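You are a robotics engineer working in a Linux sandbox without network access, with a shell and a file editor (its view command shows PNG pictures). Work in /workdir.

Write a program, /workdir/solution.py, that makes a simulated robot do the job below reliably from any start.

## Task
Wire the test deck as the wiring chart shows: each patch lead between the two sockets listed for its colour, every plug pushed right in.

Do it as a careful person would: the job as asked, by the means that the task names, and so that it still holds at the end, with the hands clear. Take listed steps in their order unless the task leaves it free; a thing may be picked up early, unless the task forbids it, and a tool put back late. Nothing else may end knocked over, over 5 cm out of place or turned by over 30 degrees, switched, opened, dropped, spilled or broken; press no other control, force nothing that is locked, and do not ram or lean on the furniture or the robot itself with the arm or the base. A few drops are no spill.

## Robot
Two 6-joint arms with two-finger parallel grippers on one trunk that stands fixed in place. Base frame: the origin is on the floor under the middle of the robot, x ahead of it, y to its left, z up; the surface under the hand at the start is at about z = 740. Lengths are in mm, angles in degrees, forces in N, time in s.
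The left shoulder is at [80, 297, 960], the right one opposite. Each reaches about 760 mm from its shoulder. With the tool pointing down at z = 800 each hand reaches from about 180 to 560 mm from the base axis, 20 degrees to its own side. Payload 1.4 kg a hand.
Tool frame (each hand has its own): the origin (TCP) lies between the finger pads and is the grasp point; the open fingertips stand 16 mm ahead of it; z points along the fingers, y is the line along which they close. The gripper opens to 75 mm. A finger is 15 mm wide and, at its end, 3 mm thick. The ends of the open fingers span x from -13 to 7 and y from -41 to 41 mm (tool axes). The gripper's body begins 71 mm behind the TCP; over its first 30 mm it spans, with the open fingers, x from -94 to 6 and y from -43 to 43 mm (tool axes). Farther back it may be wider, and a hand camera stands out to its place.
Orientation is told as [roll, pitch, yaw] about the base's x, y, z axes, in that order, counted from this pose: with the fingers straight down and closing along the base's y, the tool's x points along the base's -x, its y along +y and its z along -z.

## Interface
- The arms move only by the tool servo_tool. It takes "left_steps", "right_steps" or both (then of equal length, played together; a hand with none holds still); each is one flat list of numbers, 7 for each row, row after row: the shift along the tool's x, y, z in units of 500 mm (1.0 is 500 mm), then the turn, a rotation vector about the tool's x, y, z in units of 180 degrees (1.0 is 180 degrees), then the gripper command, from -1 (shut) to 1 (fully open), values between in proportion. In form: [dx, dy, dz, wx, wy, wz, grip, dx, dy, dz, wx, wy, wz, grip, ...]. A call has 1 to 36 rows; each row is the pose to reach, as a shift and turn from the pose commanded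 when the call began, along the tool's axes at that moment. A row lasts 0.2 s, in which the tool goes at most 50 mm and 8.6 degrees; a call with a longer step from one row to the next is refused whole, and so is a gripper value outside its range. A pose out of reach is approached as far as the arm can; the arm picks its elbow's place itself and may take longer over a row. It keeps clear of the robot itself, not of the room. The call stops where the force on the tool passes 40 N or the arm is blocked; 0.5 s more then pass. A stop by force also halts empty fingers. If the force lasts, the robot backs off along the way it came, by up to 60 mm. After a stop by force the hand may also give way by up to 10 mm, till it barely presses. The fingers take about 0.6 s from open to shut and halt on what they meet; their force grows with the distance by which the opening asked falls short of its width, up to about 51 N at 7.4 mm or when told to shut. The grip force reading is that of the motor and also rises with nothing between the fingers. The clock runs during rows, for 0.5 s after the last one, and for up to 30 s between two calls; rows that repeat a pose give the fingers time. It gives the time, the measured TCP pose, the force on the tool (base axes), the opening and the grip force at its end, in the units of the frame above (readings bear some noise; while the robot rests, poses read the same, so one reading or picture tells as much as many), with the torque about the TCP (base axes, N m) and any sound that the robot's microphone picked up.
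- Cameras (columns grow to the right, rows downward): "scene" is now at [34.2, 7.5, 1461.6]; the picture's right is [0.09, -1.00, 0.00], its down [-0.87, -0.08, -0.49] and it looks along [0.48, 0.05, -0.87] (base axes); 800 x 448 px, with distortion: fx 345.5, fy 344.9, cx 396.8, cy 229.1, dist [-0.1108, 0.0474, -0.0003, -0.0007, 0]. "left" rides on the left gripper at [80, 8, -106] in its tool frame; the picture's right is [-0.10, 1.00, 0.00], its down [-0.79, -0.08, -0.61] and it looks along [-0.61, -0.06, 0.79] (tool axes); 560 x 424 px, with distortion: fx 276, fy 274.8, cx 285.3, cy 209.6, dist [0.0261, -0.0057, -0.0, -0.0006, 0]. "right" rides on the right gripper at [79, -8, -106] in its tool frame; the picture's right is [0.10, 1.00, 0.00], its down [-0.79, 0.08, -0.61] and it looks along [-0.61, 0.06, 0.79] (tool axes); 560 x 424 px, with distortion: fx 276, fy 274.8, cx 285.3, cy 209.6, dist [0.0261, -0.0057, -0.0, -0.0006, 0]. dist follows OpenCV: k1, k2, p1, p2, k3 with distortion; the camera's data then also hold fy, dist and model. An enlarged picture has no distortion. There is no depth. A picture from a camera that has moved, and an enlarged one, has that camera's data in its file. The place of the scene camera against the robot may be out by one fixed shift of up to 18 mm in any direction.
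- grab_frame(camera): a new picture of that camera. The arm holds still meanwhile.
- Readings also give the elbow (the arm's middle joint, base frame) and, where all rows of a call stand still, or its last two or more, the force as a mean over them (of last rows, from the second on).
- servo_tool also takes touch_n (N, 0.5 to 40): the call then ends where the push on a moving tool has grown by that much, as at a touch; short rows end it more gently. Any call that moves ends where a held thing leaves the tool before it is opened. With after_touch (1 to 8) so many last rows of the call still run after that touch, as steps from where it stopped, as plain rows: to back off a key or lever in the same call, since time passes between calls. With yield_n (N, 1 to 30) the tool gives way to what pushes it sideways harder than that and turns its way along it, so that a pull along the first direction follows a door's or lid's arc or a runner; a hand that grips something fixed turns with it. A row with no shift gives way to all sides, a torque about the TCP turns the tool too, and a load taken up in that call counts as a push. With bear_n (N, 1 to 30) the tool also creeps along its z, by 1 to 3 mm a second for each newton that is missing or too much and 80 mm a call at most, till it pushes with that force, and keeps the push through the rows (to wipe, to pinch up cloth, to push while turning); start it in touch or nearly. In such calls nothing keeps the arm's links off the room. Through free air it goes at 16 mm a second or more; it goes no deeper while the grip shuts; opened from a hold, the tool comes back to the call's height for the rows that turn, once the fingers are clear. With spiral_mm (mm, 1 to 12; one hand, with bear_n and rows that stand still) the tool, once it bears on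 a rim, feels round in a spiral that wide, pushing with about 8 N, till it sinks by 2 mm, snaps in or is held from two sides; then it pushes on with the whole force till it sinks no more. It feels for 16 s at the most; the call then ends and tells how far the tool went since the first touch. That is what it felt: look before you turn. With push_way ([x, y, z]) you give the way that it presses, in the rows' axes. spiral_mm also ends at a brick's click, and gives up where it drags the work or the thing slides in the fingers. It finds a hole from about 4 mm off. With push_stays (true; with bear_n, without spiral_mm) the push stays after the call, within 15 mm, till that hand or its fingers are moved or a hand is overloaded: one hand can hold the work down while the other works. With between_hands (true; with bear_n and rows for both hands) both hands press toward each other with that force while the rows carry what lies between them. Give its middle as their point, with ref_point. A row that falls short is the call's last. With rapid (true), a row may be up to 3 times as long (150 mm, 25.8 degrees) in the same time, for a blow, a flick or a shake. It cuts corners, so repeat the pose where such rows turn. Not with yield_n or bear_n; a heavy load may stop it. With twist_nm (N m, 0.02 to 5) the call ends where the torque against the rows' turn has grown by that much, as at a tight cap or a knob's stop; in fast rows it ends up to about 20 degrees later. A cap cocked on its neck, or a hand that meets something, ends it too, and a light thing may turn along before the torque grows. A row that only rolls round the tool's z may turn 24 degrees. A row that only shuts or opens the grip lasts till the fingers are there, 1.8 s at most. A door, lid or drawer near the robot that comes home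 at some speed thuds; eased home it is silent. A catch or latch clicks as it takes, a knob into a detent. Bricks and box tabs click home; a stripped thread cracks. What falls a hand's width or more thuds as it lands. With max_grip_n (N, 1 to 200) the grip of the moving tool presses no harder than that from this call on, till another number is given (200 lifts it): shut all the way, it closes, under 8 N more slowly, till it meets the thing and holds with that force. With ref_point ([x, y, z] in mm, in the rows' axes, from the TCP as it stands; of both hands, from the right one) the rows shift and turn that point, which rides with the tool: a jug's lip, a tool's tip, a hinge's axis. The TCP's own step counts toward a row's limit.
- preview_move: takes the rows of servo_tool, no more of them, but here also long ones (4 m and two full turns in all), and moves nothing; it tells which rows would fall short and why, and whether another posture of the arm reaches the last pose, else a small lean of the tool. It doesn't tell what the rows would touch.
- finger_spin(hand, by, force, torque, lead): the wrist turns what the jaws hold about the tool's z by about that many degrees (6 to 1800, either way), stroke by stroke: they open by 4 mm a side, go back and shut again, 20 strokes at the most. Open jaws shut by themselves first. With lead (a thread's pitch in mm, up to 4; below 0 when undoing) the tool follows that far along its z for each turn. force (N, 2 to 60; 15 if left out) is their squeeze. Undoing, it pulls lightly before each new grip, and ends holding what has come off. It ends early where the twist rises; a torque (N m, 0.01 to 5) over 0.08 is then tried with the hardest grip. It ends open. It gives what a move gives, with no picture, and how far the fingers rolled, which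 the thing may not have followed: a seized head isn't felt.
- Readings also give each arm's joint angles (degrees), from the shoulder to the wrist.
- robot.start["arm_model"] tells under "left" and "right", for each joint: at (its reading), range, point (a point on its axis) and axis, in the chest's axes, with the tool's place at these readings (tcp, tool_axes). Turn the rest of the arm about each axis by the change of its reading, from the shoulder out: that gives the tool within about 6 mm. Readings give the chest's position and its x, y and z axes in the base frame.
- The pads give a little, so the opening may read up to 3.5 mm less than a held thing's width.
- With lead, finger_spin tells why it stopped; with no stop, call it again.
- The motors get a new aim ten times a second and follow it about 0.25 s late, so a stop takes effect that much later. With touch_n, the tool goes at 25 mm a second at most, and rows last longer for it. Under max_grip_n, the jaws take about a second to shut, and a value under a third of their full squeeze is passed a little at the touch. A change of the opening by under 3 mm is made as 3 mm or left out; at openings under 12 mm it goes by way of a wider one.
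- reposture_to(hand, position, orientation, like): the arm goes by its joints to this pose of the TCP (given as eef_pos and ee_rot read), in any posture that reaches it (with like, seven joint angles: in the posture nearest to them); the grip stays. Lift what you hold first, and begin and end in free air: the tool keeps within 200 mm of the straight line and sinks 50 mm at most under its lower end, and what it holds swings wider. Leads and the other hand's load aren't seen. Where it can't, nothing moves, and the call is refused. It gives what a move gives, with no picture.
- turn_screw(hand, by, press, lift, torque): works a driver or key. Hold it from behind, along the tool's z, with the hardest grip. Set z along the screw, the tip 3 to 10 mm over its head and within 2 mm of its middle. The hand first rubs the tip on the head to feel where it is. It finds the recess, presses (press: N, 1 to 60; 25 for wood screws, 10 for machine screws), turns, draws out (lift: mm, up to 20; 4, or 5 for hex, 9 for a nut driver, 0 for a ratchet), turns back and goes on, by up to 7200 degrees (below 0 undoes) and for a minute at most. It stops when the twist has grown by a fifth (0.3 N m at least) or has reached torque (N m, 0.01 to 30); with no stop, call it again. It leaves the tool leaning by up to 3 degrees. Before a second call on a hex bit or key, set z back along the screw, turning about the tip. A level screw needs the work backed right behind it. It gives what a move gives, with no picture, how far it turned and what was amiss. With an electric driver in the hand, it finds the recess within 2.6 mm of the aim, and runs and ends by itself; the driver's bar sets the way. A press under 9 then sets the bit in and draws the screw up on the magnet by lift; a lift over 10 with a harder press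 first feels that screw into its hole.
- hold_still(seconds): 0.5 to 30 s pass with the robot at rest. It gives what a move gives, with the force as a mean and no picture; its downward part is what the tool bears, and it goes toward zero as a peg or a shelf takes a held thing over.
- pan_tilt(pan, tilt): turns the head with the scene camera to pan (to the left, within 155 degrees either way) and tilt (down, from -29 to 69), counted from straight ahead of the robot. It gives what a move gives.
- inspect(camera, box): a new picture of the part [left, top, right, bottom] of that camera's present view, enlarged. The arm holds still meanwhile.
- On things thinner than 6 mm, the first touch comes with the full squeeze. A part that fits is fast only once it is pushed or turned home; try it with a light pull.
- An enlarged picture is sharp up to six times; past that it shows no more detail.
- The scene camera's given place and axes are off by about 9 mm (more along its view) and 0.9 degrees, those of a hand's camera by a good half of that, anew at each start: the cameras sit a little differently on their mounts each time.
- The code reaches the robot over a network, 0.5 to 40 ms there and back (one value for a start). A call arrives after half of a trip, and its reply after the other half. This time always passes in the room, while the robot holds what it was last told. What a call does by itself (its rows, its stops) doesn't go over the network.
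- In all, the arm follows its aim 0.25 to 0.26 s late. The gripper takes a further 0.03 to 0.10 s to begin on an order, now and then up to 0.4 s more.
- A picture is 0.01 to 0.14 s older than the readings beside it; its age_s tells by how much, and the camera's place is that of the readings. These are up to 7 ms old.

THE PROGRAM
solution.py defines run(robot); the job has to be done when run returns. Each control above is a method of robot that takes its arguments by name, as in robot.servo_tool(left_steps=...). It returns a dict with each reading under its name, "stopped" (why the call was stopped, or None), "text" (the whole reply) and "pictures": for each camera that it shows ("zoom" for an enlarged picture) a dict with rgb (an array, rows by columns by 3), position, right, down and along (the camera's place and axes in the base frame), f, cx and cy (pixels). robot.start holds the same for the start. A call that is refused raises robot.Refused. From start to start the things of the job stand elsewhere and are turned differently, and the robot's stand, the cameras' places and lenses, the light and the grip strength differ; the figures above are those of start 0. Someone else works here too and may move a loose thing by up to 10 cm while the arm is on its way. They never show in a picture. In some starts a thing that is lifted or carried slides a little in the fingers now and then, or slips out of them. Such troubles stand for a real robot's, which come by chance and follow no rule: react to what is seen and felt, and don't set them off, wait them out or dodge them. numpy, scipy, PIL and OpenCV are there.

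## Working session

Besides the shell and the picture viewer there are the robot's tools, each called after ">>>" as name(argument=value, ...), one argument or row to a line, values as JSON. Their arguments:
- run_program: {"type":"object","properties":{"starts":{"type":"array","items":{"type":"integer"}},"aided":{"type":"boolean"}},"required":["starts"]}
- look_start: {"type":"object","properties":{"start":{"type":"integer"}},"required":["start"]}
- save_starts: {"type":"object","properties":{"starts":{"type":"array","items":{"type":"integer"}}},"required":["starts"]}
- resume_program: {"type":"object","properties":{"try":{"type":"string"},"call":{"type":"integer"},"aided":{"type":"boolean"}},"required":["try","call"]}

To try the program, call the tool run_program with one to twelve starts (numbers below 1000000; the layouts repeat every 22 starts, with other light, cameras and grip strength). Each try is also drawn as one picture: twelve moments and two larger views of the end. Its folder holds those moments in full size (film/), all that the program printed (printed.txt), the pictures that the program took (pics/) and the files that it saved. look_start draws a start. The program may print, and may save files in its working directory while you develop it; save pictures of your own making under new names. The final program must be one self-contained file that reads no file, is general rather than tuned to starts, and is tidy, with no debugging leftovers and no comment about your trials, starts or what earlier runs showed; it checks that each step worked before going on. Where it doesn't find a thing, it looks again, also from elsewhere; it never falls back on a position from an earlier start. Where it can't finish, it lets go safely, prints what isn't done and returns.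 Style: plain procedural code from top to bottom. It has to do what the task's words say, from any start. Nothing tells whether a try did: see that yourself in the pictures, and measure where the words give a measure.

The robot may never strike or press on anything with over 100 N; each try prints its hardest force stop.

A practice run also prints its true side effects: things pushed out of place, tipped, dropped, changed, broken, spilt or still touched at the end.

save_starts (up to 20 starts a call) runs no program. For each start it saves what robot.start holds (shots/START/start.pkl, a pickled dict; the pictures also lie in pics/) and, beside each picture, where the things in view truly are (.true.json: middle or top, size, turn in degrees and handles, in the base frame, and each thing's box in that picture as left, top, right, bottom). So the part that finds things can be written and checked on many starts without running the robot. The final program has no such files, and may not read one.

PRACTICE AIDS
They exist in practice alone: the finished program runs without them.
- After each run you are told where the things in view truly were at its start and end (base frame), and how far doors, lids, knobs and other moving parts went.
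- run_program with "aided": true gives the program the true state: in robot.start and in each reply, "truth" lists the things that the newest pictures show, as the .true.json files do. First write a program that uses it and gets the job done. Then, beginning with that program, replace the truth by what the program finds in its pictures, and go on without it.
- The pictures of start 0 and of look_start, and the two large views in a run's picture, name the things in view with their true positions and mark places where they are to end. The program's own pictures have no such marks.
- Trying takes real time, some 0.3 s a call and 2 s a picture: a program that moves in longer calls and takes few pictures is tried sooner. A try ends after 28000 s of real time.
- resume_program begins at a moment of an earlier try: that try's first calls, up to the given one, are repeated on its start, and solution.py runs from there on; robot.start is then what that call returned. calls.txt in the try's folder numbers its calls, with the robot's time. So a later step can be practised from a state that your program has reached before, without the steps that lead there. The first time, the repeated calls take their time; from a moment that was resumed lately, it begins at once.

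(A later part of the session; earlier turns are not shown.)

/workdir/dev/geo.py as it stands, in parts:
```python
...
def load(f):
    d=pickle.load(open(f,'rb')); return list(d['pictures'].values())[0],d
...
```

View /workdir/dev/o.png

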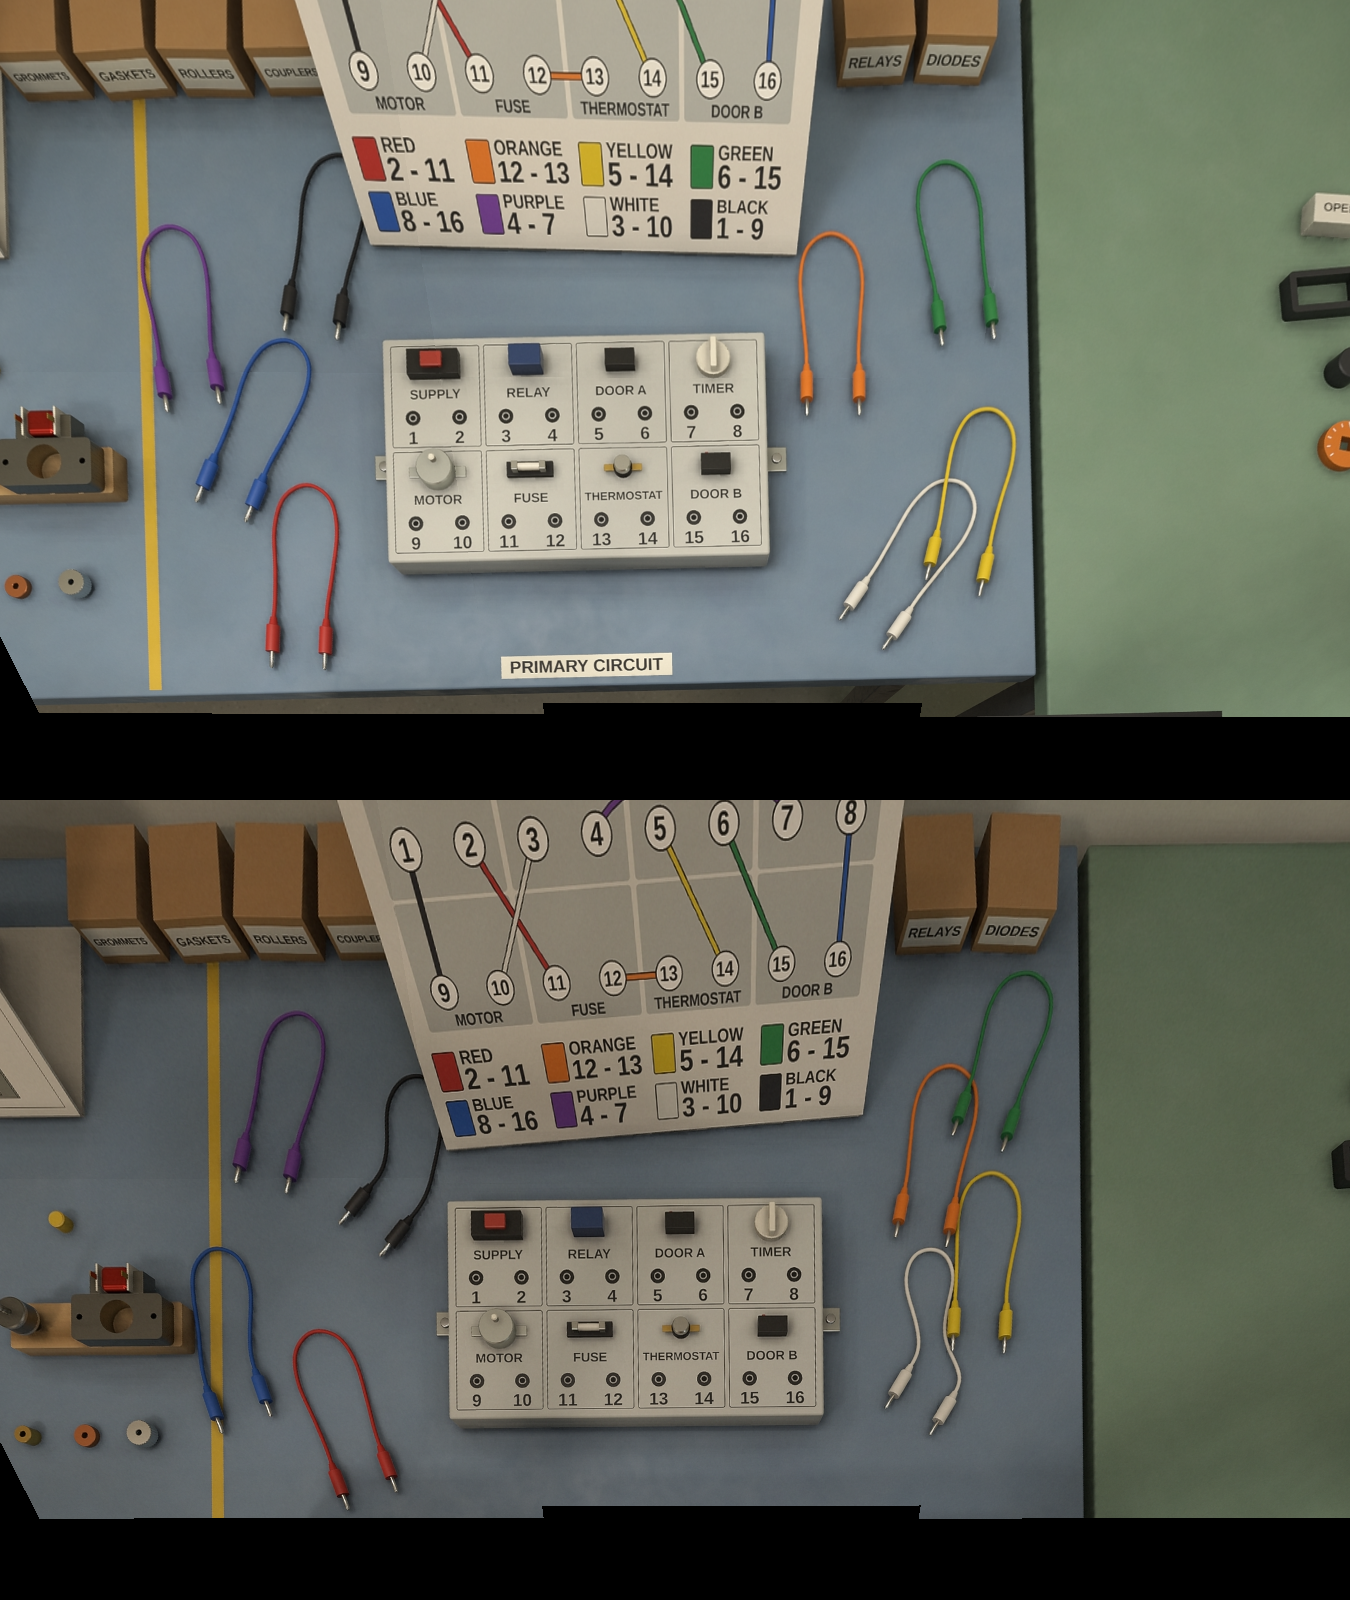

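View /workdir/dev/v.png

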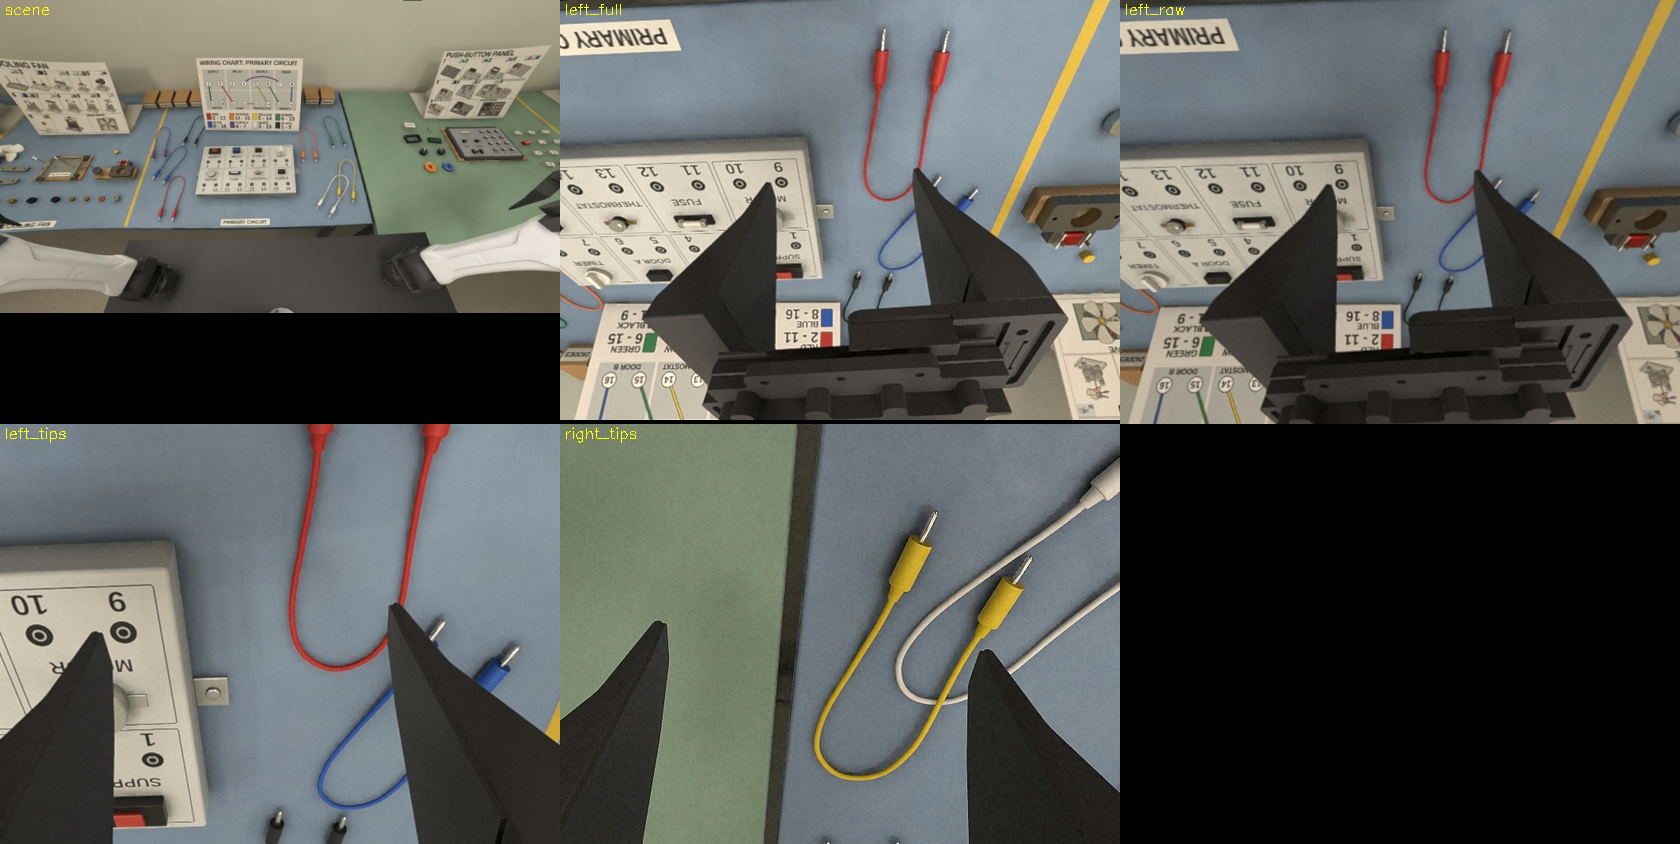

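```bash
cd /workdir; ls; ls dev runs; cat dev/lib0.py; cat dev/kin.py
```

```text
dev
pics
runs
shots
solution.py
start0
dev:
geo.py
kin.py
left_full.png
left_raw.png
left_tips.png
lib0.py
m0.png
m1.png
m2.png
m3.png
mont.py
montage.py
o.png
right_tips.png
scene.png
t1.py
v.png

runs:
002_start1
004_start4
005_start4
006_start4
007_start4
008_start4
009_start4
010_start4
011_start4
012_start22
012_start23
012_start24
012_start25
import time, pickle, numpy as np, cv2
from scipy.spatial.transform import Rotation as Rot
np.set_printoptions(precision=1,suppress=True,linewidth=200)
R0=np.diag([-1.,1.,-1.])
def pose_of(r,h):
    return np.array(r[h+'_eef_pos'],float), Rot.from_euler('xyz',r[h+'_ee_rot'],degrees=True).as_matrix()@R0
def ori(roll,pitch,yaw):
    return Rot.from_euler('xyz',[roll,pitch,yaw],degrees=True).as_matrix()@R0
class S: pass
def init(robot):
    S.robot=robot; S.r=robot.start
    S.grip={h:(1. if S.r[h+'_opening']>70 else (S.r[h+'_opening']/37.5-1 if S.r[h+'_gripper_force']<3 else -1)) for h in('left','right')}
    S.n=0
def show(r,h):
    print(' t=%.1f'%r['time_s'],h,r[h+'_eef_pos'],r[h+'_ee_rot'],'F',r[h+'_contact_force'],'op',r[h+'_opening'],'gf',r[h+'_gripper_force'],'j',r[h+'_joint angles'],r['stopped'],[ (k,v) for k,v in r.items() if 'sound' in k or 'hear' in k])
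def G(mm): return float(np.clip(mm/37.5-1,-1,1))
def path(h,poses,g=None,hold=0,**kw):
    p0,Ra=pose_of(S.r,h)
    if g is None:g=S.grip[h]
    rows=[]
    for p,R in list(poses)+[poses[-1]]*hold:
        rows+=list(Ra.T@(p-p0)/500)+list(Rot.from_matrix(Ra.T@R).as_rotvec()/np.pi)+[g]
    r=S.robot.servo_tool(**{h+'_steps':[float(x) for x in rows]},**kw)
    S.grip[h]=g;S.r=r
    return r
def move(h,p,R=None,g=None,step=35,astep=7,hold=0,fix=0,**kw):
    p=np.array(p,float)
    if R is None:R=pose_of(S.r,h)[1]
    for it in range(fix+1):
        p0,Ra=pose_of(S.r,h)
        w=Rot.from_matrix(Ra.T@R).as_rotvec(); d=p-p0
        n=int(max(1,np.ceil(np.linalg.norm(d)/step),np.ceil(np.degrees(np.linalg.norm(w))/astep)))
        t=time.time()
        r=path(h,[(p0+d*i/n,Ra@Rot.from_rotvec(w*i/n).as_matrix()) for i in range(1,n+1)],g,hold,**kw)
        print('move',h,p.round(1),'n',n,'real %.2f'%(time.time()-t),end=''); show(r,h)
    return r
def grip(h,g,n=3,**kw):
    r=path(h,[pose_of(S.r,h)]*n,g,**kw); print('grip',g,end=''); show(r,h); return r
def keep(r,name):
    d={k:v for k,v in r.items() if k!='pictures'}
    d['pictures']={c:dict(p) for c,p in r['pictures'].items()}
    d['state']={k:v for k,v in S.r.items() if k!='pictures'}
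    pickle.dump(d,open(name+'.pkl','wb'))
    for c,p in r['pictures'].items(): cv2.imwrite(name+'.png',p['rgb'][:,:,::-1])
def shot(cam,name,box=None,col=None):
    r=S.robot.grab_frame(camera=cam) if box is None else S.robot.inspect(camera=cam,box=[int(b) for b in box])
    keep(r,name)
    if col: print('   truth',name,[(t['centre'],t.get('yaw'),t.get('tilt')) for t in r.get('truth',[]) if col in t['name'] and 'plug' in t['name']])
    return r
def scene_box(P,w=160):
    c=S.scene; d=np.array(P)-c['position']
    x,y=d@c['right']/(d@c['along']),d@c['down']/(d@c['along']); r2=x*x+y*y; k=1+c['dist'][0]*r2+c['dist'][1]*r2*r2
    u,v=c['cx']+c['f']*x*k,c['cy']+c['fy']*y*k; hh=w*0.28
    u=np.clip(u,w/2,800-w/2); v=np.clip(v,hh,448-hh)
    return [u-w/2,v-hh,u+w/2,v+hh]
def tplug(r,col,h):
    p=pose_of(S.r,h)[0]
    t=min([t for t in r['truth'] if col in t['name'] and 'plug' in t['name']],key=lambda t:np.linalg.norm(t['centre']-p))
    return t
def say(r):
    print('   TEXT',[l for l in r['text'].split('\n') if not l.startswith(('left_','right_','chest','head','time_s'))])
import numpy as np
from scipy.spatial.transform import Rotation as Rot
np.set_printoptions(precision=1,suppress=True,linewidth=200)
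R0=np.diag([-1.,1.,-1.])
SIDE={'left':1,'right':-1}
LO=np.array([-145,-85,5,-85,5,-115]);HI=np.array([170,115,172,85,175,115])
def rot(ax,deg):
    c,s=np.cos(np.radians(deg)),np.sin(np.radians(deg))
    return np.array({'x':[[1,0,0],[0,c,-s],[0,s,c]],'y':[[c,0,s],[0,1,0],[-s,0,c]],'z':[[c,-s,0],[s,c,0],[0,0,1]]}[ax])
def ori(roll,pitch,yaw): return rot('z',yaw)@rot('y',pitch)@rot('x',roll)@R0
def fk(h,q):
    s=SIDE[h]; R=rot('z',-s*q[0]); p=np.array([60,300.*s,960])+R@[20,0,0]
    R=R@rot('y',q[1]); p=p+R@[0,0,264]
    R=R@rot('y',q[2]-90); p=p+R@[245,0,60]
    R=R@rot('y',q[3]-90); p=p+R@[0,0,-74]
    R=R@rot('x',s*(q[4]-90))@rot('z',s*q[5])
    return p+R@[-44,0,-166.3],R@R0
def ik(h,p,R):
    s=SIDE[h]; w=p+R@[-44,0,-166.3]-[60,300*s,960]
    az=np.degrees(np.arctan2(w[1],w[0]))
    M=rot('z',-az)@R@R0
    ph=np.degrees(np.arctan2(M[0,2],M[2,2])); j5=np.degrees(np.arcsin(np.clip(-M[1,2],-1,1))); j6=np.degrees(np.arctan2(M[1,0],M[1,1]))
    r=np.hypot(w[0],w[1])-20+74*np.sin(np.radians(ph)); z=w[2]+74*np.cos(np.radians(ph))
    d=np.hypot(r,z); f=np.hypot(245,60)
    c=(264**2+d*d-f*f)/(2*264*d); c2=(264**2+f*f-d*d)/(2*264*f)
    if abs(c)>1 or abs(c2)>1: return None
    j2=90-np.degrees(np.arctan2(z,r)+np.arccos(c)); j3=180-np.degrees(np.arccos(c2))+np.degrees(np.arctan2(60,245))
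    return np.array([-s*az,j2,j3,ph+180-j2-j3,90+s*j5,s*j6])
def margin(h,p,R):
    q=ik(h,np.array(p,float),R)
    if q is None: return -99
    return min((q-LO).min(),(HI-q).min(),q[2]-25)
if __name__=='__main__':
    print(fk('left',[38.5,21.1,157.2,-60.1,105.9,8.6])[0],ik('left',np.array([373.3,100.6,813.3]),ori(-.6,-62.9,-20)))
    print(ik('right',np.array([332.9,-62.2,933.4]),ori(-.5,-49.7,90.2)))
    print('front wall, left arm: best margin over yaw; rows x, cols y')
    for th in (0,20,30):
      for yaw in (-180,-165,-150):
        print('tilt',th,'yaw',yaw)
        for x in (250,300,350): print('  ',x,[int(margin('left',[x,y,775],ori(0,-th,yaw))) for y in range(200,-251,-50)])
    print('left wall')
    for th in (20,30,40):
        for x in (300,400,500): print('  ',th,x,[int(margin('left',[x,y,780],ori(0,-th,90))) for y in range(400,99,-50)])
```

```bash
cd /workdir; cat solution.py | tail -50; cat dev/geo.py; cat dev/t1.py; cat dev/mont.py
```

```text
        print('move',h,p.round(1),'n',n,'real %.2f'%(time.time()-t),end=''); show(r,h)
    return r
def grip(h,g,n=3,**kw):
    r=path(h,[pose_of(S.r,h)]*n,g,**kw); print('grip',g,end=''); show(r,h); return r
def keep(r,name):
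    d={k:v for k,v in r.items() if k!='pictures'}
    d['pictures']={c:dict(p) for c,p in r['pictures'].items()}
    d['state']={k:v for k,v in S.r.items() if k!='pictures'}
    pickle.dump(d,open(name+'.pkl','wb'))
    for c,p in r['pictures'].items(): cv2.imwrite(name+'.png',p['rgb'][:,:,::-1])
def shot(cam,name,box=None,col=None):
    r=S.robot.grab_frame(camera=cam) if box is None else S.robot.inspect(camera=cam,box=[int(b) for b in box])
    keep(r,name)
    if col: print('   truth',name,[(t['centre'],t.get('yaw'),t.get('tilt')) for t in r.get('truth',[]) if col in t['name'] and 'plug' in t['name']])
    return r
def scene_box(P,w=160):
    c=S.scene; d=np.array(P)-c['position']
    x,y=d@c['right']/(d@c['along']),d@c['down']/(d@c['along']); r2=x*x+y*y; k=1+c['dist'][0]*r2+c['dist'][1]*r2*r2
    u,v=c['cx']+c['f']*x*k,c['cy']+c['fy']*y*k; hh=w*0.28
    u=np.clip(u,w/2,800-w/2); v=np.clip(v,hh,448-hh)
    return [u-w/2,v-hh,u+w/2,v+hh]
def tplug(r,col,h):
    p=pose_of(S.r,h)[0]
    t=min([t for t in r['truth'] if col in t['name'] and 'plug' in t['name']],key=lambda t:np.linalg.norm(t['centre']-p))
    return t
def say(r):
    print('   TEXT',[l for l in r['text'].split('\n') if not l.startswith(('left_','right_','chest','head','time_s'))])
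def both(tl,tr):
    P={h:pose_of(S.r,h) for h in('left','right')}; T={'left':tl,'right':tr}; n=1; D={}
    for h in P:
        w=Rot.from_matrix(P[h][1].T@T[h][1]).as_rotvec(); d=P[h][1].T@(np.array(T[h][0])-P[h][0]); D[h]=(d,w)
        n=max(n,int(np.ceil(np.linalg.norm(d)/40)),int(np.ceil(np.degrees(np.linalg.norm(w))/8)))
    S.r=S.robot.servo_tool(**{h+'_steps':[float(x) for i in list(range(1,n+1))+[n] for x in list(D[h][0]*i/n/500)+list(D[h][1]*i/n/np.pi)+[1]] for h in P})
    show(S.r,'left'); show(S.r,'right')
def run(robot):
    init(robot); t0=time.time(); out={}
    def take(name,cam,box=None):
        r=robot.grab_frame(camera=cam) if box is None else robot.inspect(camera=cam,box=box)
        p=dict(list(r['pictures'].values())[0]); p['state']={k:v for k,v in S.r.items() if k not in('pictures','text')}; p['truth']=r.get('truth'); out[name]=p
    both(([150,600,1010],ori(0,0,60)),([150,-600,1010],ori(0,0,-60)))
    S.r=robot.pan_tilt(pan=0,tilt=58)
    take('scene','scene')
    for i,u in enumerate((130,310,490)):
        for j,v in enumerate((20,120,220)):
            take('tile%d%d'%(i,j),'scene',[u,v,u+200,v+112])
    both(([290,330,900],ori(0,0,0)),([290,-330,900],ori(0,0,0)))
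    for h in('left','right'):
        take(h+'_tips',h,[160,120,440,250]); take(h+'_full',h,[0,0,560,424]); take(h+'_raw',h)
    pickle.dump(out,open('survey.pkl','wb'))
    print('real',time.time()-t0, t0)
import pickle,numpy as np,cv2
from scipy.optimize import least_squares
from scipy.spatial.transform import Rotation as Rot
np.set_printoptions(precision=2,suppress=True,linewidth=200)
def load(f):
    d=pickle.load(open(f,'rb')); return list(d['pictures'].values())[0],d
c,_=load('runs/004_start4/z_deck.pkl')
g=cv2.cvtColor(c['rgb'],cv2.COLOR_RGB2GRAY).astype(float)
pts=[(142,187),(211,188),(280,188),(348,190),(417,191),(486,192),(555,193),(624,194),(124,326),(197,327),(269,328),(341,329),(413,330),(485,331),(557,332),(629,333)]
P=[]
for u,v in pts:
    for k in range(3):
        ui,vi=int(round(u)),int(round(v)); w=g[vi-13:vi+14,ui-15:ui+16]
        m=(w<(np.percentile(w,90)+np.percentile(w,10))/2).astype(np.uint8)
        n,l,st,ce=cv2.connectedComponentsWithStats(m); i=1+np.argmax(st[1:,4]); m=(l==i).astype(np.uint8)
        cs,_=cv2.findContours(m,cv2.RETR_EXTERNAL,cv2.CHAIN_APPROX_NONE); cv2.drawContours(m,cs,-1,1,-1)
        yy,xx=np.nonzero(m); u,v=ui-15+xx.mean(),vi-13+yy.mean()
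    P.append((u,v))
P=np.array(P)
def back(c,u,v,z):
    d=c['along']+c['right']*(u-c['cx'])/c['f']+c['down']*(v-c['cy'])/c['f']
    return c['position']+d*(z-c['position'][2])/d[2]
for z in (768,):
    W=np.array([back(c,u,v,z) for u,v in P]); print(W[:,:2]); print(np.linalg.norm(np.diff(W[:8],axis=0),axis=1),np.linalg.norm(np.diff(W[8:],axis=0),axis=1),np.linalg.norm(W[:8]-W[8:],axis=1))
    print('corners',[back(c,u,v,z)[:2] for u,v in [(113,90),(662,98),(677,385),(73,377)]], 'bottom',[back(c,u,v,740)[:2] for u,v in [(672,408),(80,400)]])
def model(q):
    return np.array([[q/2 if i<8 else -q/2,(3.5-i%8)*40,0] for i in range(16)])
def res(x):
    X=Rot.from_rotvec(x[:3]).apply(model(x[6]))+x[3:6]-c['position']
    return np.r_[c['cx']+c['f']*(X@c['right'])/(X@c['along'])-P[:,0],c['cy']+c['f']*(X@c['down'])/(X@c['along'])-P[:,1]]
s=least_squares(res,[0,0,0,430,60,770,85]); print(np.degrees(s.x[:3]),s.x[3:],np.abs(s.fun).max())
Rd=Rot.from_rotvec(s.x[:3]).as_matrix(); t=s.x[3:6]
# rectified deck
k=4; xs=np.arange(140,-100,-1/k); ys=np.arange(210,-210,-1/k); Y,X=np.meshgrid(ys,xs)
W=X[...,None]*Rd[:,0]+Y[...,None]*Rd[:,1]+t-c['position']
u=c['cx']+c['f']*(W@c['right'])/(W@c['along']); v=c['cy']+c['f']*(W@c['down'])/(W@c['along'])
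im=cv2.remap(c['rgb'],u.astype('f4'),v.astype('f4'),cv2.INTER_CUBIC)[:,:,::-1].copy()
for x in range(-100,141,20): cv2.putText(im,str(x),(0,int((140-x)*k)+4),0,.5,(0,255,255),1); cv2.line(im,(30,int((140-x)*k)),(60,int((140-x)*k)),(0,255,255))
for y in range(-200,201,20): cv2.putText(im,str(y),(int((210-y)*k)-12,14),0,.45,(0,255,255),1); cv2.line(im,(int((210-y)*k),18),(int((210-y)*k),40),(0,255,255))
cv2.imwrite('dev/v.png',im)
import pickle,numpy as np,cv2,sys
def project(c,P):
    d=P-c['position']; z=d@c['along']
    return np.stack([c['cx']+c['f']*(d@c['right'])/z,c['cy']+c['f']*(d@c['down'])/z],-1)
ims=[]
for s in (22,24):
    o=pickle.load(open(f'runs/012_start{s}/survey.pkl','rb'))
    X,Y=np.meshgrid(np.arange(900,100,-1.),np.arange(700,-650,-1.),indexing='ij'); P=np.stack([X,Y,X*0+746],-1)
    im=np.zeros(X.shape+(3,),np.uint8)
    for k,c in o.items():
        if 'tile' not in k: continue
        uv=project(c,P).astype('f4'); H,W=c['rgb'].shape[:2]
        m=(uv[...,0]>=0)&(uv[...,0]<W-1)&(uv[...,1]>=0)&(uv[...,1]<H-1)
        im[m]=cv2.remap(c['rgb'],uv[...,0],uv[...,1],cv2.INTER_LINEAR)[m]
    ims.append(im[:,:,::-1])
    if s==22:
        for k in('scene','left_tips','left_full','left_raw','right_tips'): cv2.imwrite(f'dev/{k}.png',o[k]['rgb'][:,:,::-1]); print(k,o[k]['rgb'].shape,o[k]['f'],o[k]['cx'],o[k]['cy'])
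cv2.imwrite('dev/o.png',np.vstack(ims))
import sys,cv2,numpy as np
d=sys.argv[1]; cols=int(sys.argv[2]); w=int(sys.argv[3]); ims=[]
for n in sys.argv[4:]:
    im=cv2.imread(f'{d}/{n}.png' if not n.endswith('.png') and not n.endswith('.jpg') else (n if n.startswith('/') else f'{d}/{n}'))
    if im is None: print('missing',n); continue
    im=cv2.resize(im,(w,int(im.shape[0]*w/im.shape[1])),interpolation=cv2.INTER_AREA)
    cv2.putText(im,n.split('/')[-1],(4,14),0,.5,(0,255,255),1); ims.append(im)
rows=[]
for i in range(0,len(ims),cols):
    r=ims[i:i+cols]; H=max(x.shape[0] for x in r)
    r=[np.pad(x,((0,H-x.shape[0]),(0,0),(0,0))) for x in r]+[np.zeros((H,w,3),np.uint8)]*(cols-len(r))
    rows.append(np.hstack(r))
cv2.imwrite('/workdir/dev/v.png',np.vstack(rows))
```

View /workdir/dev/o.png

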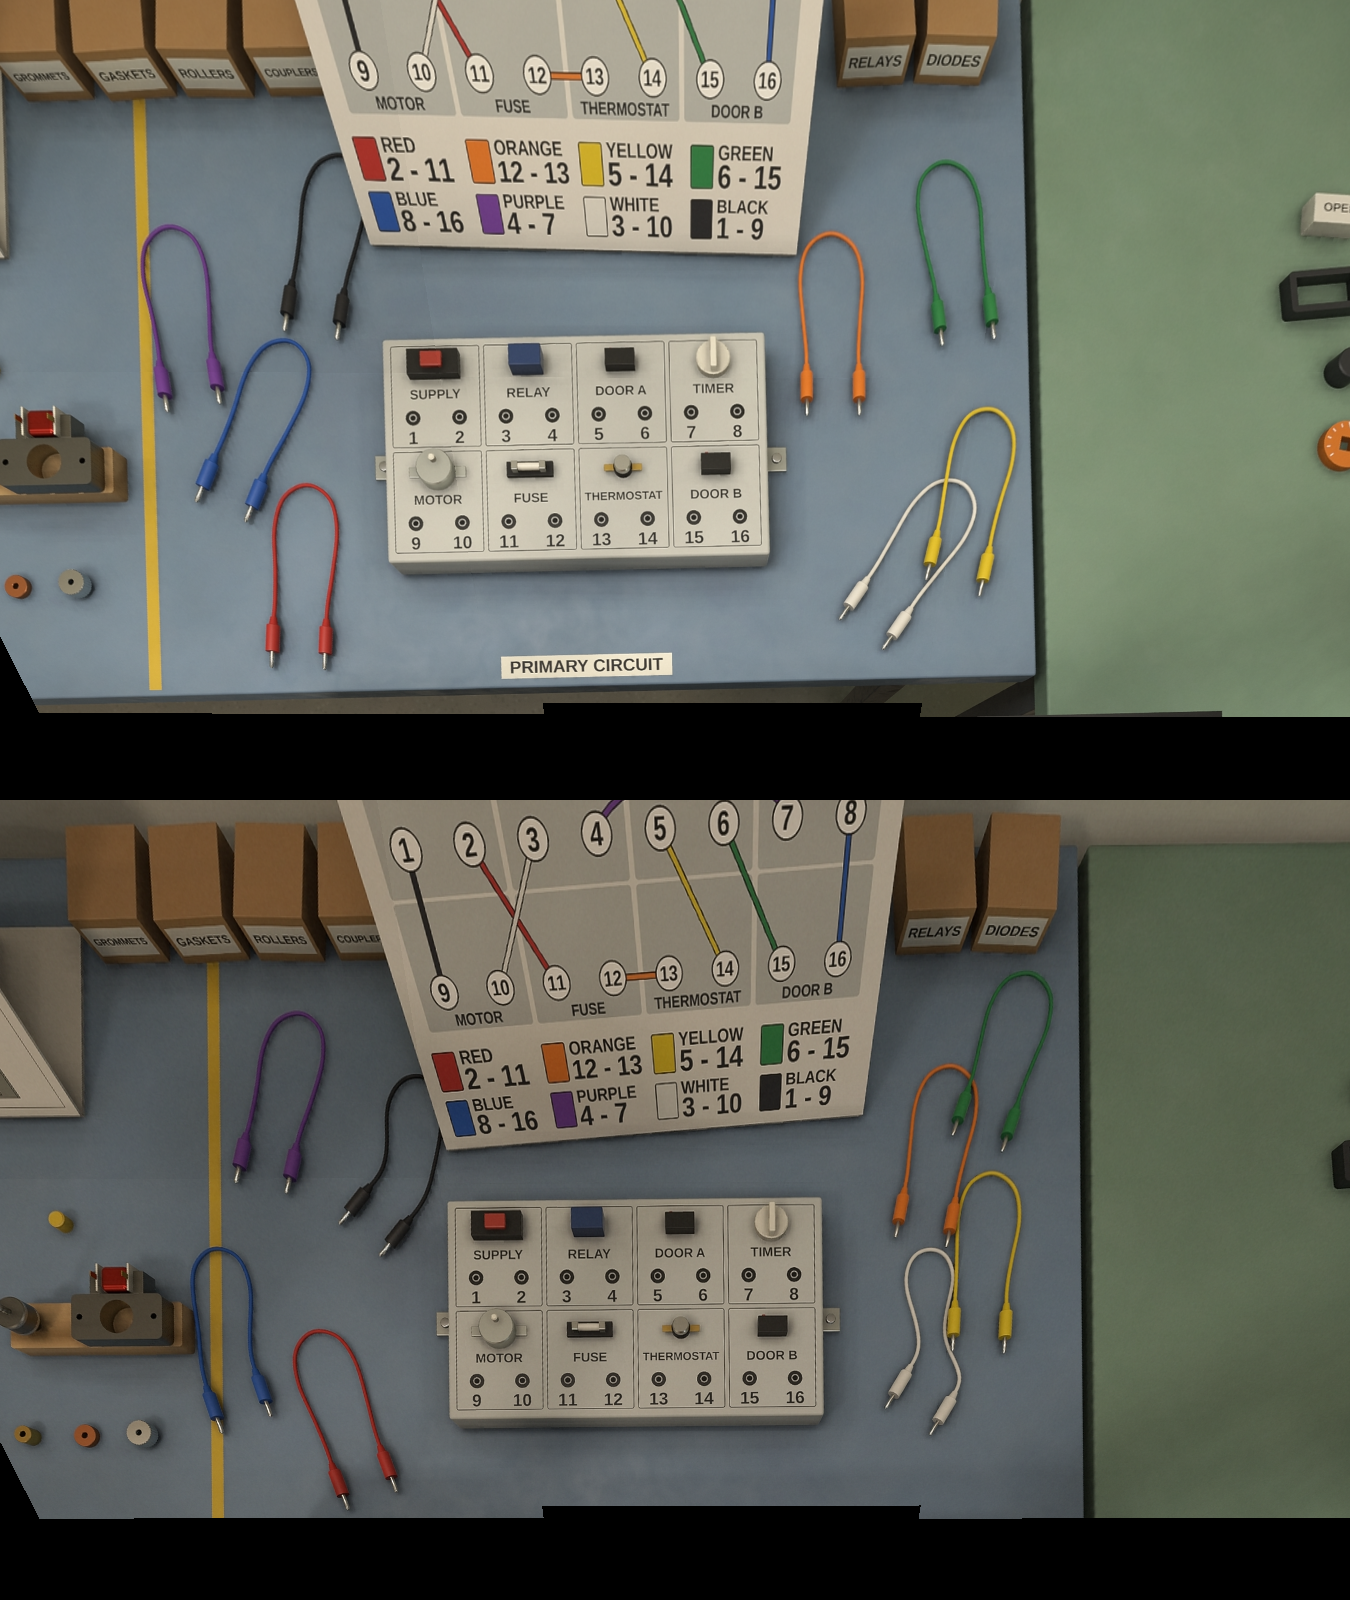

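View /workdir/dev/left_full.png

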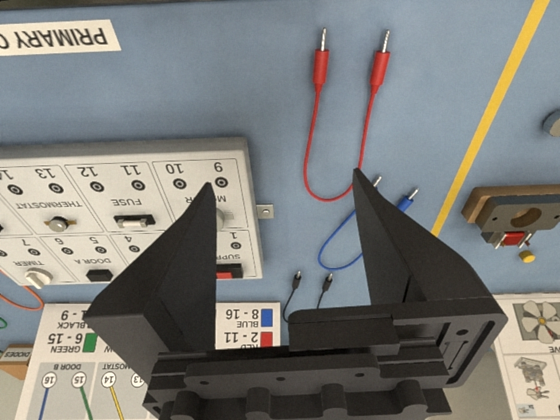

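```bash
cd /workdir; ls runs/0*_start4 | head -150; python3 -c "
import pickle
o=pickle.load(open('runs/012_start22/survey.pkl','rb'))
for t in o['scene']['truth']: print(t)
print(o['scene']['state'].keys())
print({k:v for k,v in o['scene'].items() if k not in ('rgb','state','truth')})
"
```

```text
runs/004_start4:
calls.txt
film
film.png
l1.pkl
l2.pkl
l2z.pkl
l3.pkl
l4.pkl
l5.pkl
pics
printed.txt
r1.pkl
s1.pkl
solution.py
z_chart.pkl
z_deck.pkl
z_left.pkl

runs/005_start4:
calls.txt
deck_r.pkl
deck_r.png
deck_rz.pkl
deck_rz.png
film
film.png
grip_side.pkl
grip_side.png
pics
pre1.pkl
pre1.png
pre2.pkl
pre2.png
pre2r.pkl
pre2r.png
pre2s.pkl
pre2s.png
pre2z.pkl
pre2z.png
printed.txt
solution.py

runs/006_start4:
calls.txt
down.pkl
down.png
film
film.png
gripped.pkl
gripped.png
hang0.pkl
hang0.png
hang1.pkl
hang1.png
hang2.pkl
hang2.png
hang3.pkl
hang3.png
lifted.pkl
lifted.png
pics
printed.txt
s0.pkl
s0.png
sc1.pkl
sc1.png
side1.pkl
side1.png
side1z.pkl
side1z.png
solution.py

runs/007_start4:
calls.txt
film
film.png
pics
printed.txt
s0.pkl
s0.png
side1z.pkl
side1z.png
solution.py
w0.pkl
w0.png
w1.pkl
w1.png
w1s.pkl
w1s.png
w2.pkl
w2.png
w2s.pkl
w2s.png
w3.pkl
w3.png
w3s.pkl
w3s.png
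w4.pkl
w4.png

runs/008_start4:
calls.txt
film
film.png
pics
printed.txt
r0.pkl
r0.png
r1.pkl
r1.png
s0.pkl
s0.png
side1z.pkl
side1z.png
solution.py
w0.pkl
w0.png
w1.pkl
w1.png
w2.pkl
w2.png
w3.pkl
w3.png
w4.pkl
w4.png
w5.pkl
w5.png
w6.pkl
w6.png

runs/009_start4:
calls.txt
film
film.png
pics
printed.txt
r0.pkl
r0.png
r1.pkl
r1.png
r2.pkl
r2.png
r3.pkl
r3.png
r4.pkl
r4.png
r5.pkl
r5.png
s0.pkl
{'name': 'blue patch lead', 'centre': [514.0, 422.0, 743.0], 'corners': [[437.0, 427.0, 746.0], [556.0, 384.0, 742.0], [571.0, 419.0, 742.0], [457.0, 475.0, 746.0]], 'top_z': 746.0}
{'name': 'blue banana plug', 'centre': [436.0, 484.0, 746.0], 'size': [12.0, 12.0, 50.0], 'yaw': -113.0, 'tilt': 90, 'foot_top_z': [740.0, 752.0]}
{'name': 'blue banana plug', 'centre': [416.0, 436.0, 746.0], 'size': [12.0, 12.0, 50.0], 'yaw': -113.0, 'tilt': 90, 'foot_top_z': [740.0, 752.0]}
{'name': 'red patch lead', 'centre': [368.0, 391.0, 743.0], 'corners': [[293.0, 369.0, 746.0], [420.0, 368.0, 742.0], [422.0, 406.0, 742.0], [297.0, 421.0, 746.0]], 'top_z': 746.0}
{'name': 'red banana plug', 'centre': [274.0, 423.0, 746.0], 'size': [12.0, 12.0, 50.0], 'yaw': -94.0, 'tilt': 90, 'foot_top_z': [740.0, 752.0]}
{'name': 'red banana plug', 'centre': [270.0, 371.0, 746.0], 'size': [12.0, 12.0, 50.0], 'yaw': -94.0, 'tilt': 90, 'foot_top_z': [740.0, 752.0]}
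{'name': 'white patch lead', 'centre': [366.0, -229.0, 743.0], 'corners': [[291.0, -207.0, 746.0], [398.0, -275.0, 742.0], [420.0, -244.0, 742.0], [322.0, -165.0, 746.0]], 'top_z': 746.0}
{'name': 'white banana plug', 'centre': [303.0, -151.0, 746.0], 'size': [12.0, 12.0, 50.0], 'yaw': -126.0, 'tilt': 90, 'foot_top_z': [740.0, 752.0]}
{'name': 'white banana plug', 'centre': [273.0, -194.0, 746.0], 'size': [12.0, 12.0, 50.0], 'yaw': -126.0, 'tilt': 90, 'foot_top_z': [740.0, 752.0]}
{'name': 'yellow patch lead', 'centre': [429.0, -280.0, 744.0], 'corners': [[350.0, -288.0, 746.0], [474.0, -313.0, 742.0], [486.0, -277.0, 745.0], [367.0, -236.0, 746.0]], 'top_z': 746.0}
{'name': 'yellow banana plug', 'centre': [345.0, -230.0, 746.0], 'size': [12.0, 12.0, 50.0], 'yaw': -105.0, 'tilt': 90, 'foot_top_z': [739.0, 753.0]}
{'name': 'yellow banana plug', 'centre': [327.0, -282.0, 746.0], 'size': [12.0, 12.0, 50.0], 'yaw': -104.0, 'tilt': 90, 'foot_top_z': [739.0, 753.0]}
{'name': 'purple patch lead', 'centre': [626.0, 510.0, 743.0], 'corners': [[550.0, 526.0, 746.0], [557.0, 474.0, 746.0], [681.0, 498.0, 742.0], [676.0, 536.0, 742.0]], 'top_z': 746.0}
{'name': 'purple banana plug', 'centre': [527.0, 523.0, 746.0], 'size': [12.0, 12.0, 50.0], 'yaw': -82.0, 'tilt': 90, 'foot_top_z': [740.0, 752.0]}
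{'name': 'purple banana plug', 'centre': [534.0, 471.0, 746.0], 'size': [12.0, 12.0, 50.0], 'yaw': -82.0, 'tilt': 90, 'foot_top_z': [740.0, 752.0]}
{'name': 'black patch lead', 'centre': [693.0, 355.0, 743.0], 'corners': [[617.0, 343.0, 746.0], [743.0, 327.0, 742.0], [749.0, 364.0, 742.0], [626.0, 394.0, 746.0]], 'top_z': 746.0}
dict_keys(['stopped', 'time_s', 'left_eef_pos', 'left_ee_rot', 'left_contact_force', 'left_moment', 'left_opening', 'left_gripper_force', 'left_joint angles', 'left_elbow', 'right_eef_pos', 'right_ee_rot', 'right_contact_force', 'right_moment', 'right_opening', 'right_gripper_force', 'right_joint angles', 'right_elbow', 'chest position', 'chest axes', 'head pan, tilt', 'truth'])
{'position': array([ 3.9300e+01, -1.0000e-01,  1.4659e+03]), 'right': array([-0.0014, -1.    ,  0.    ]), 'down': array([-0.8472,  0.0012, -0.5313]), 'along': array([ 5.313e-01, -7.000e-04, -8.472e-01]), 'f': 295.8, 'cx': 396.8, 'cy': 229.1, 'fy': 295.3, 'dist': array([-0.1108,  0.0474, -0.0003, -0.0007,  0.    ]), 'model': 'radial', 'age_s': 0.088}
```

```bash
cd /workdir; ls runs/009_start4 runs/010_start4 runs/011_start4 runs/011_start4/pics | tr '\n' ' '; cat runs/011_start4/pics/*zoom.json | head -c 600; echo; python3 dev/mont.py runs 3 520 009_start4/r0 009_start4/r2 009_start4/r4 009_start4/w0 009_start4/w2 009_start4/w4 006_start4/down 006_start4/gripped 005_start4/grip_side
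```

```text
runs/009_start4: calls.txt film film.png pics printed.txt r0.pkl r0.png r1.pkl r1.png r2.pkl r2.png r3.pkl r3.png r4.pkl r4.png r5.pkl r5.png s0.pkl s0.png s1.pkl s1.png solution.py w0.pkl w0.png w1.pkl w1.png w2.pkl w2.png w3.pkl w3.png w4.pkl w4.png w5.pkl w5.png w6.pkl w6.png  runs/010_start4: calls.txt film film.png pics printed.txt r1.pkl r1.png r2.pkl r2.png r3.pkl r3.png r4.pkl r4.png s0.pkl s0.png solution.py v0.pkl v0.png v1.pkl v1.png v2.pkl v2.png v2f.pkl v2f.png w1.pkl w1.png w2.pkl w2.png w3.pkl w3.png w6.pkl w6.png  runs/011_start4: calls.txt film film.png pics printed.txt r0.pkl r0.png r1.pkl r1.png r2.pkl r2.png r3.pkl r3.png r4.pkl r4.png s0.pkl s0.png solution.py w0.pkl w0.png w1.pkl w1.png w2.pkl w2.png w3.pkl w3.png w4.pkl w4.png  runs/011_start4/pics: 126_left.json 126_left.png 127_scene.json 127_scene.png 130_zoom.json 130_zoom.png 131_zoom.json 131_zoom.png 133_zoom.json 133_zoom.png 134_zoom.json 134_zoom.png 137_zoom.json 137_zoom.png 138_zoom.json 138_zoom.png 140_zoom.json 140_zoom.png 141_zoom.json 141_zoom.png 143_zoom.json 143_zoom.png 144_zoom.json 144_zoom.png {"position": [236.6, 173.1, 821.4], "right": [0.3727, 0.926, 0.0599], "down": [0.0635, -0.0899, 0.994], "along": [0.9257, -0.3667, -0.0922], "f": 857.6, "cx": 265.3, "cy": 340.6, "age_s": 0.052}{"position": [262.3, -245.2, 905.5], "right": [-0.9514, 0.3001, -0.0691], "down": [-0.0535, 0.0601, 0.9968], "along": [0.3033, 0.952, -0.0411], "f": 1286.0, "cx": 397.1, "cy": 464.6, "age_s": 0.035}{"position": [236.5, 173.4, 813.6], "right": [0.3705, 0.9271, 0.0577], "down": [0.0467, -0.0807, 0.9956], "along": [0.9276, -0.3662, -0.0732], "f": 857.6, "cx": 265.3, "cy": 340.6, "age_s": 0.038}{"position":
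```

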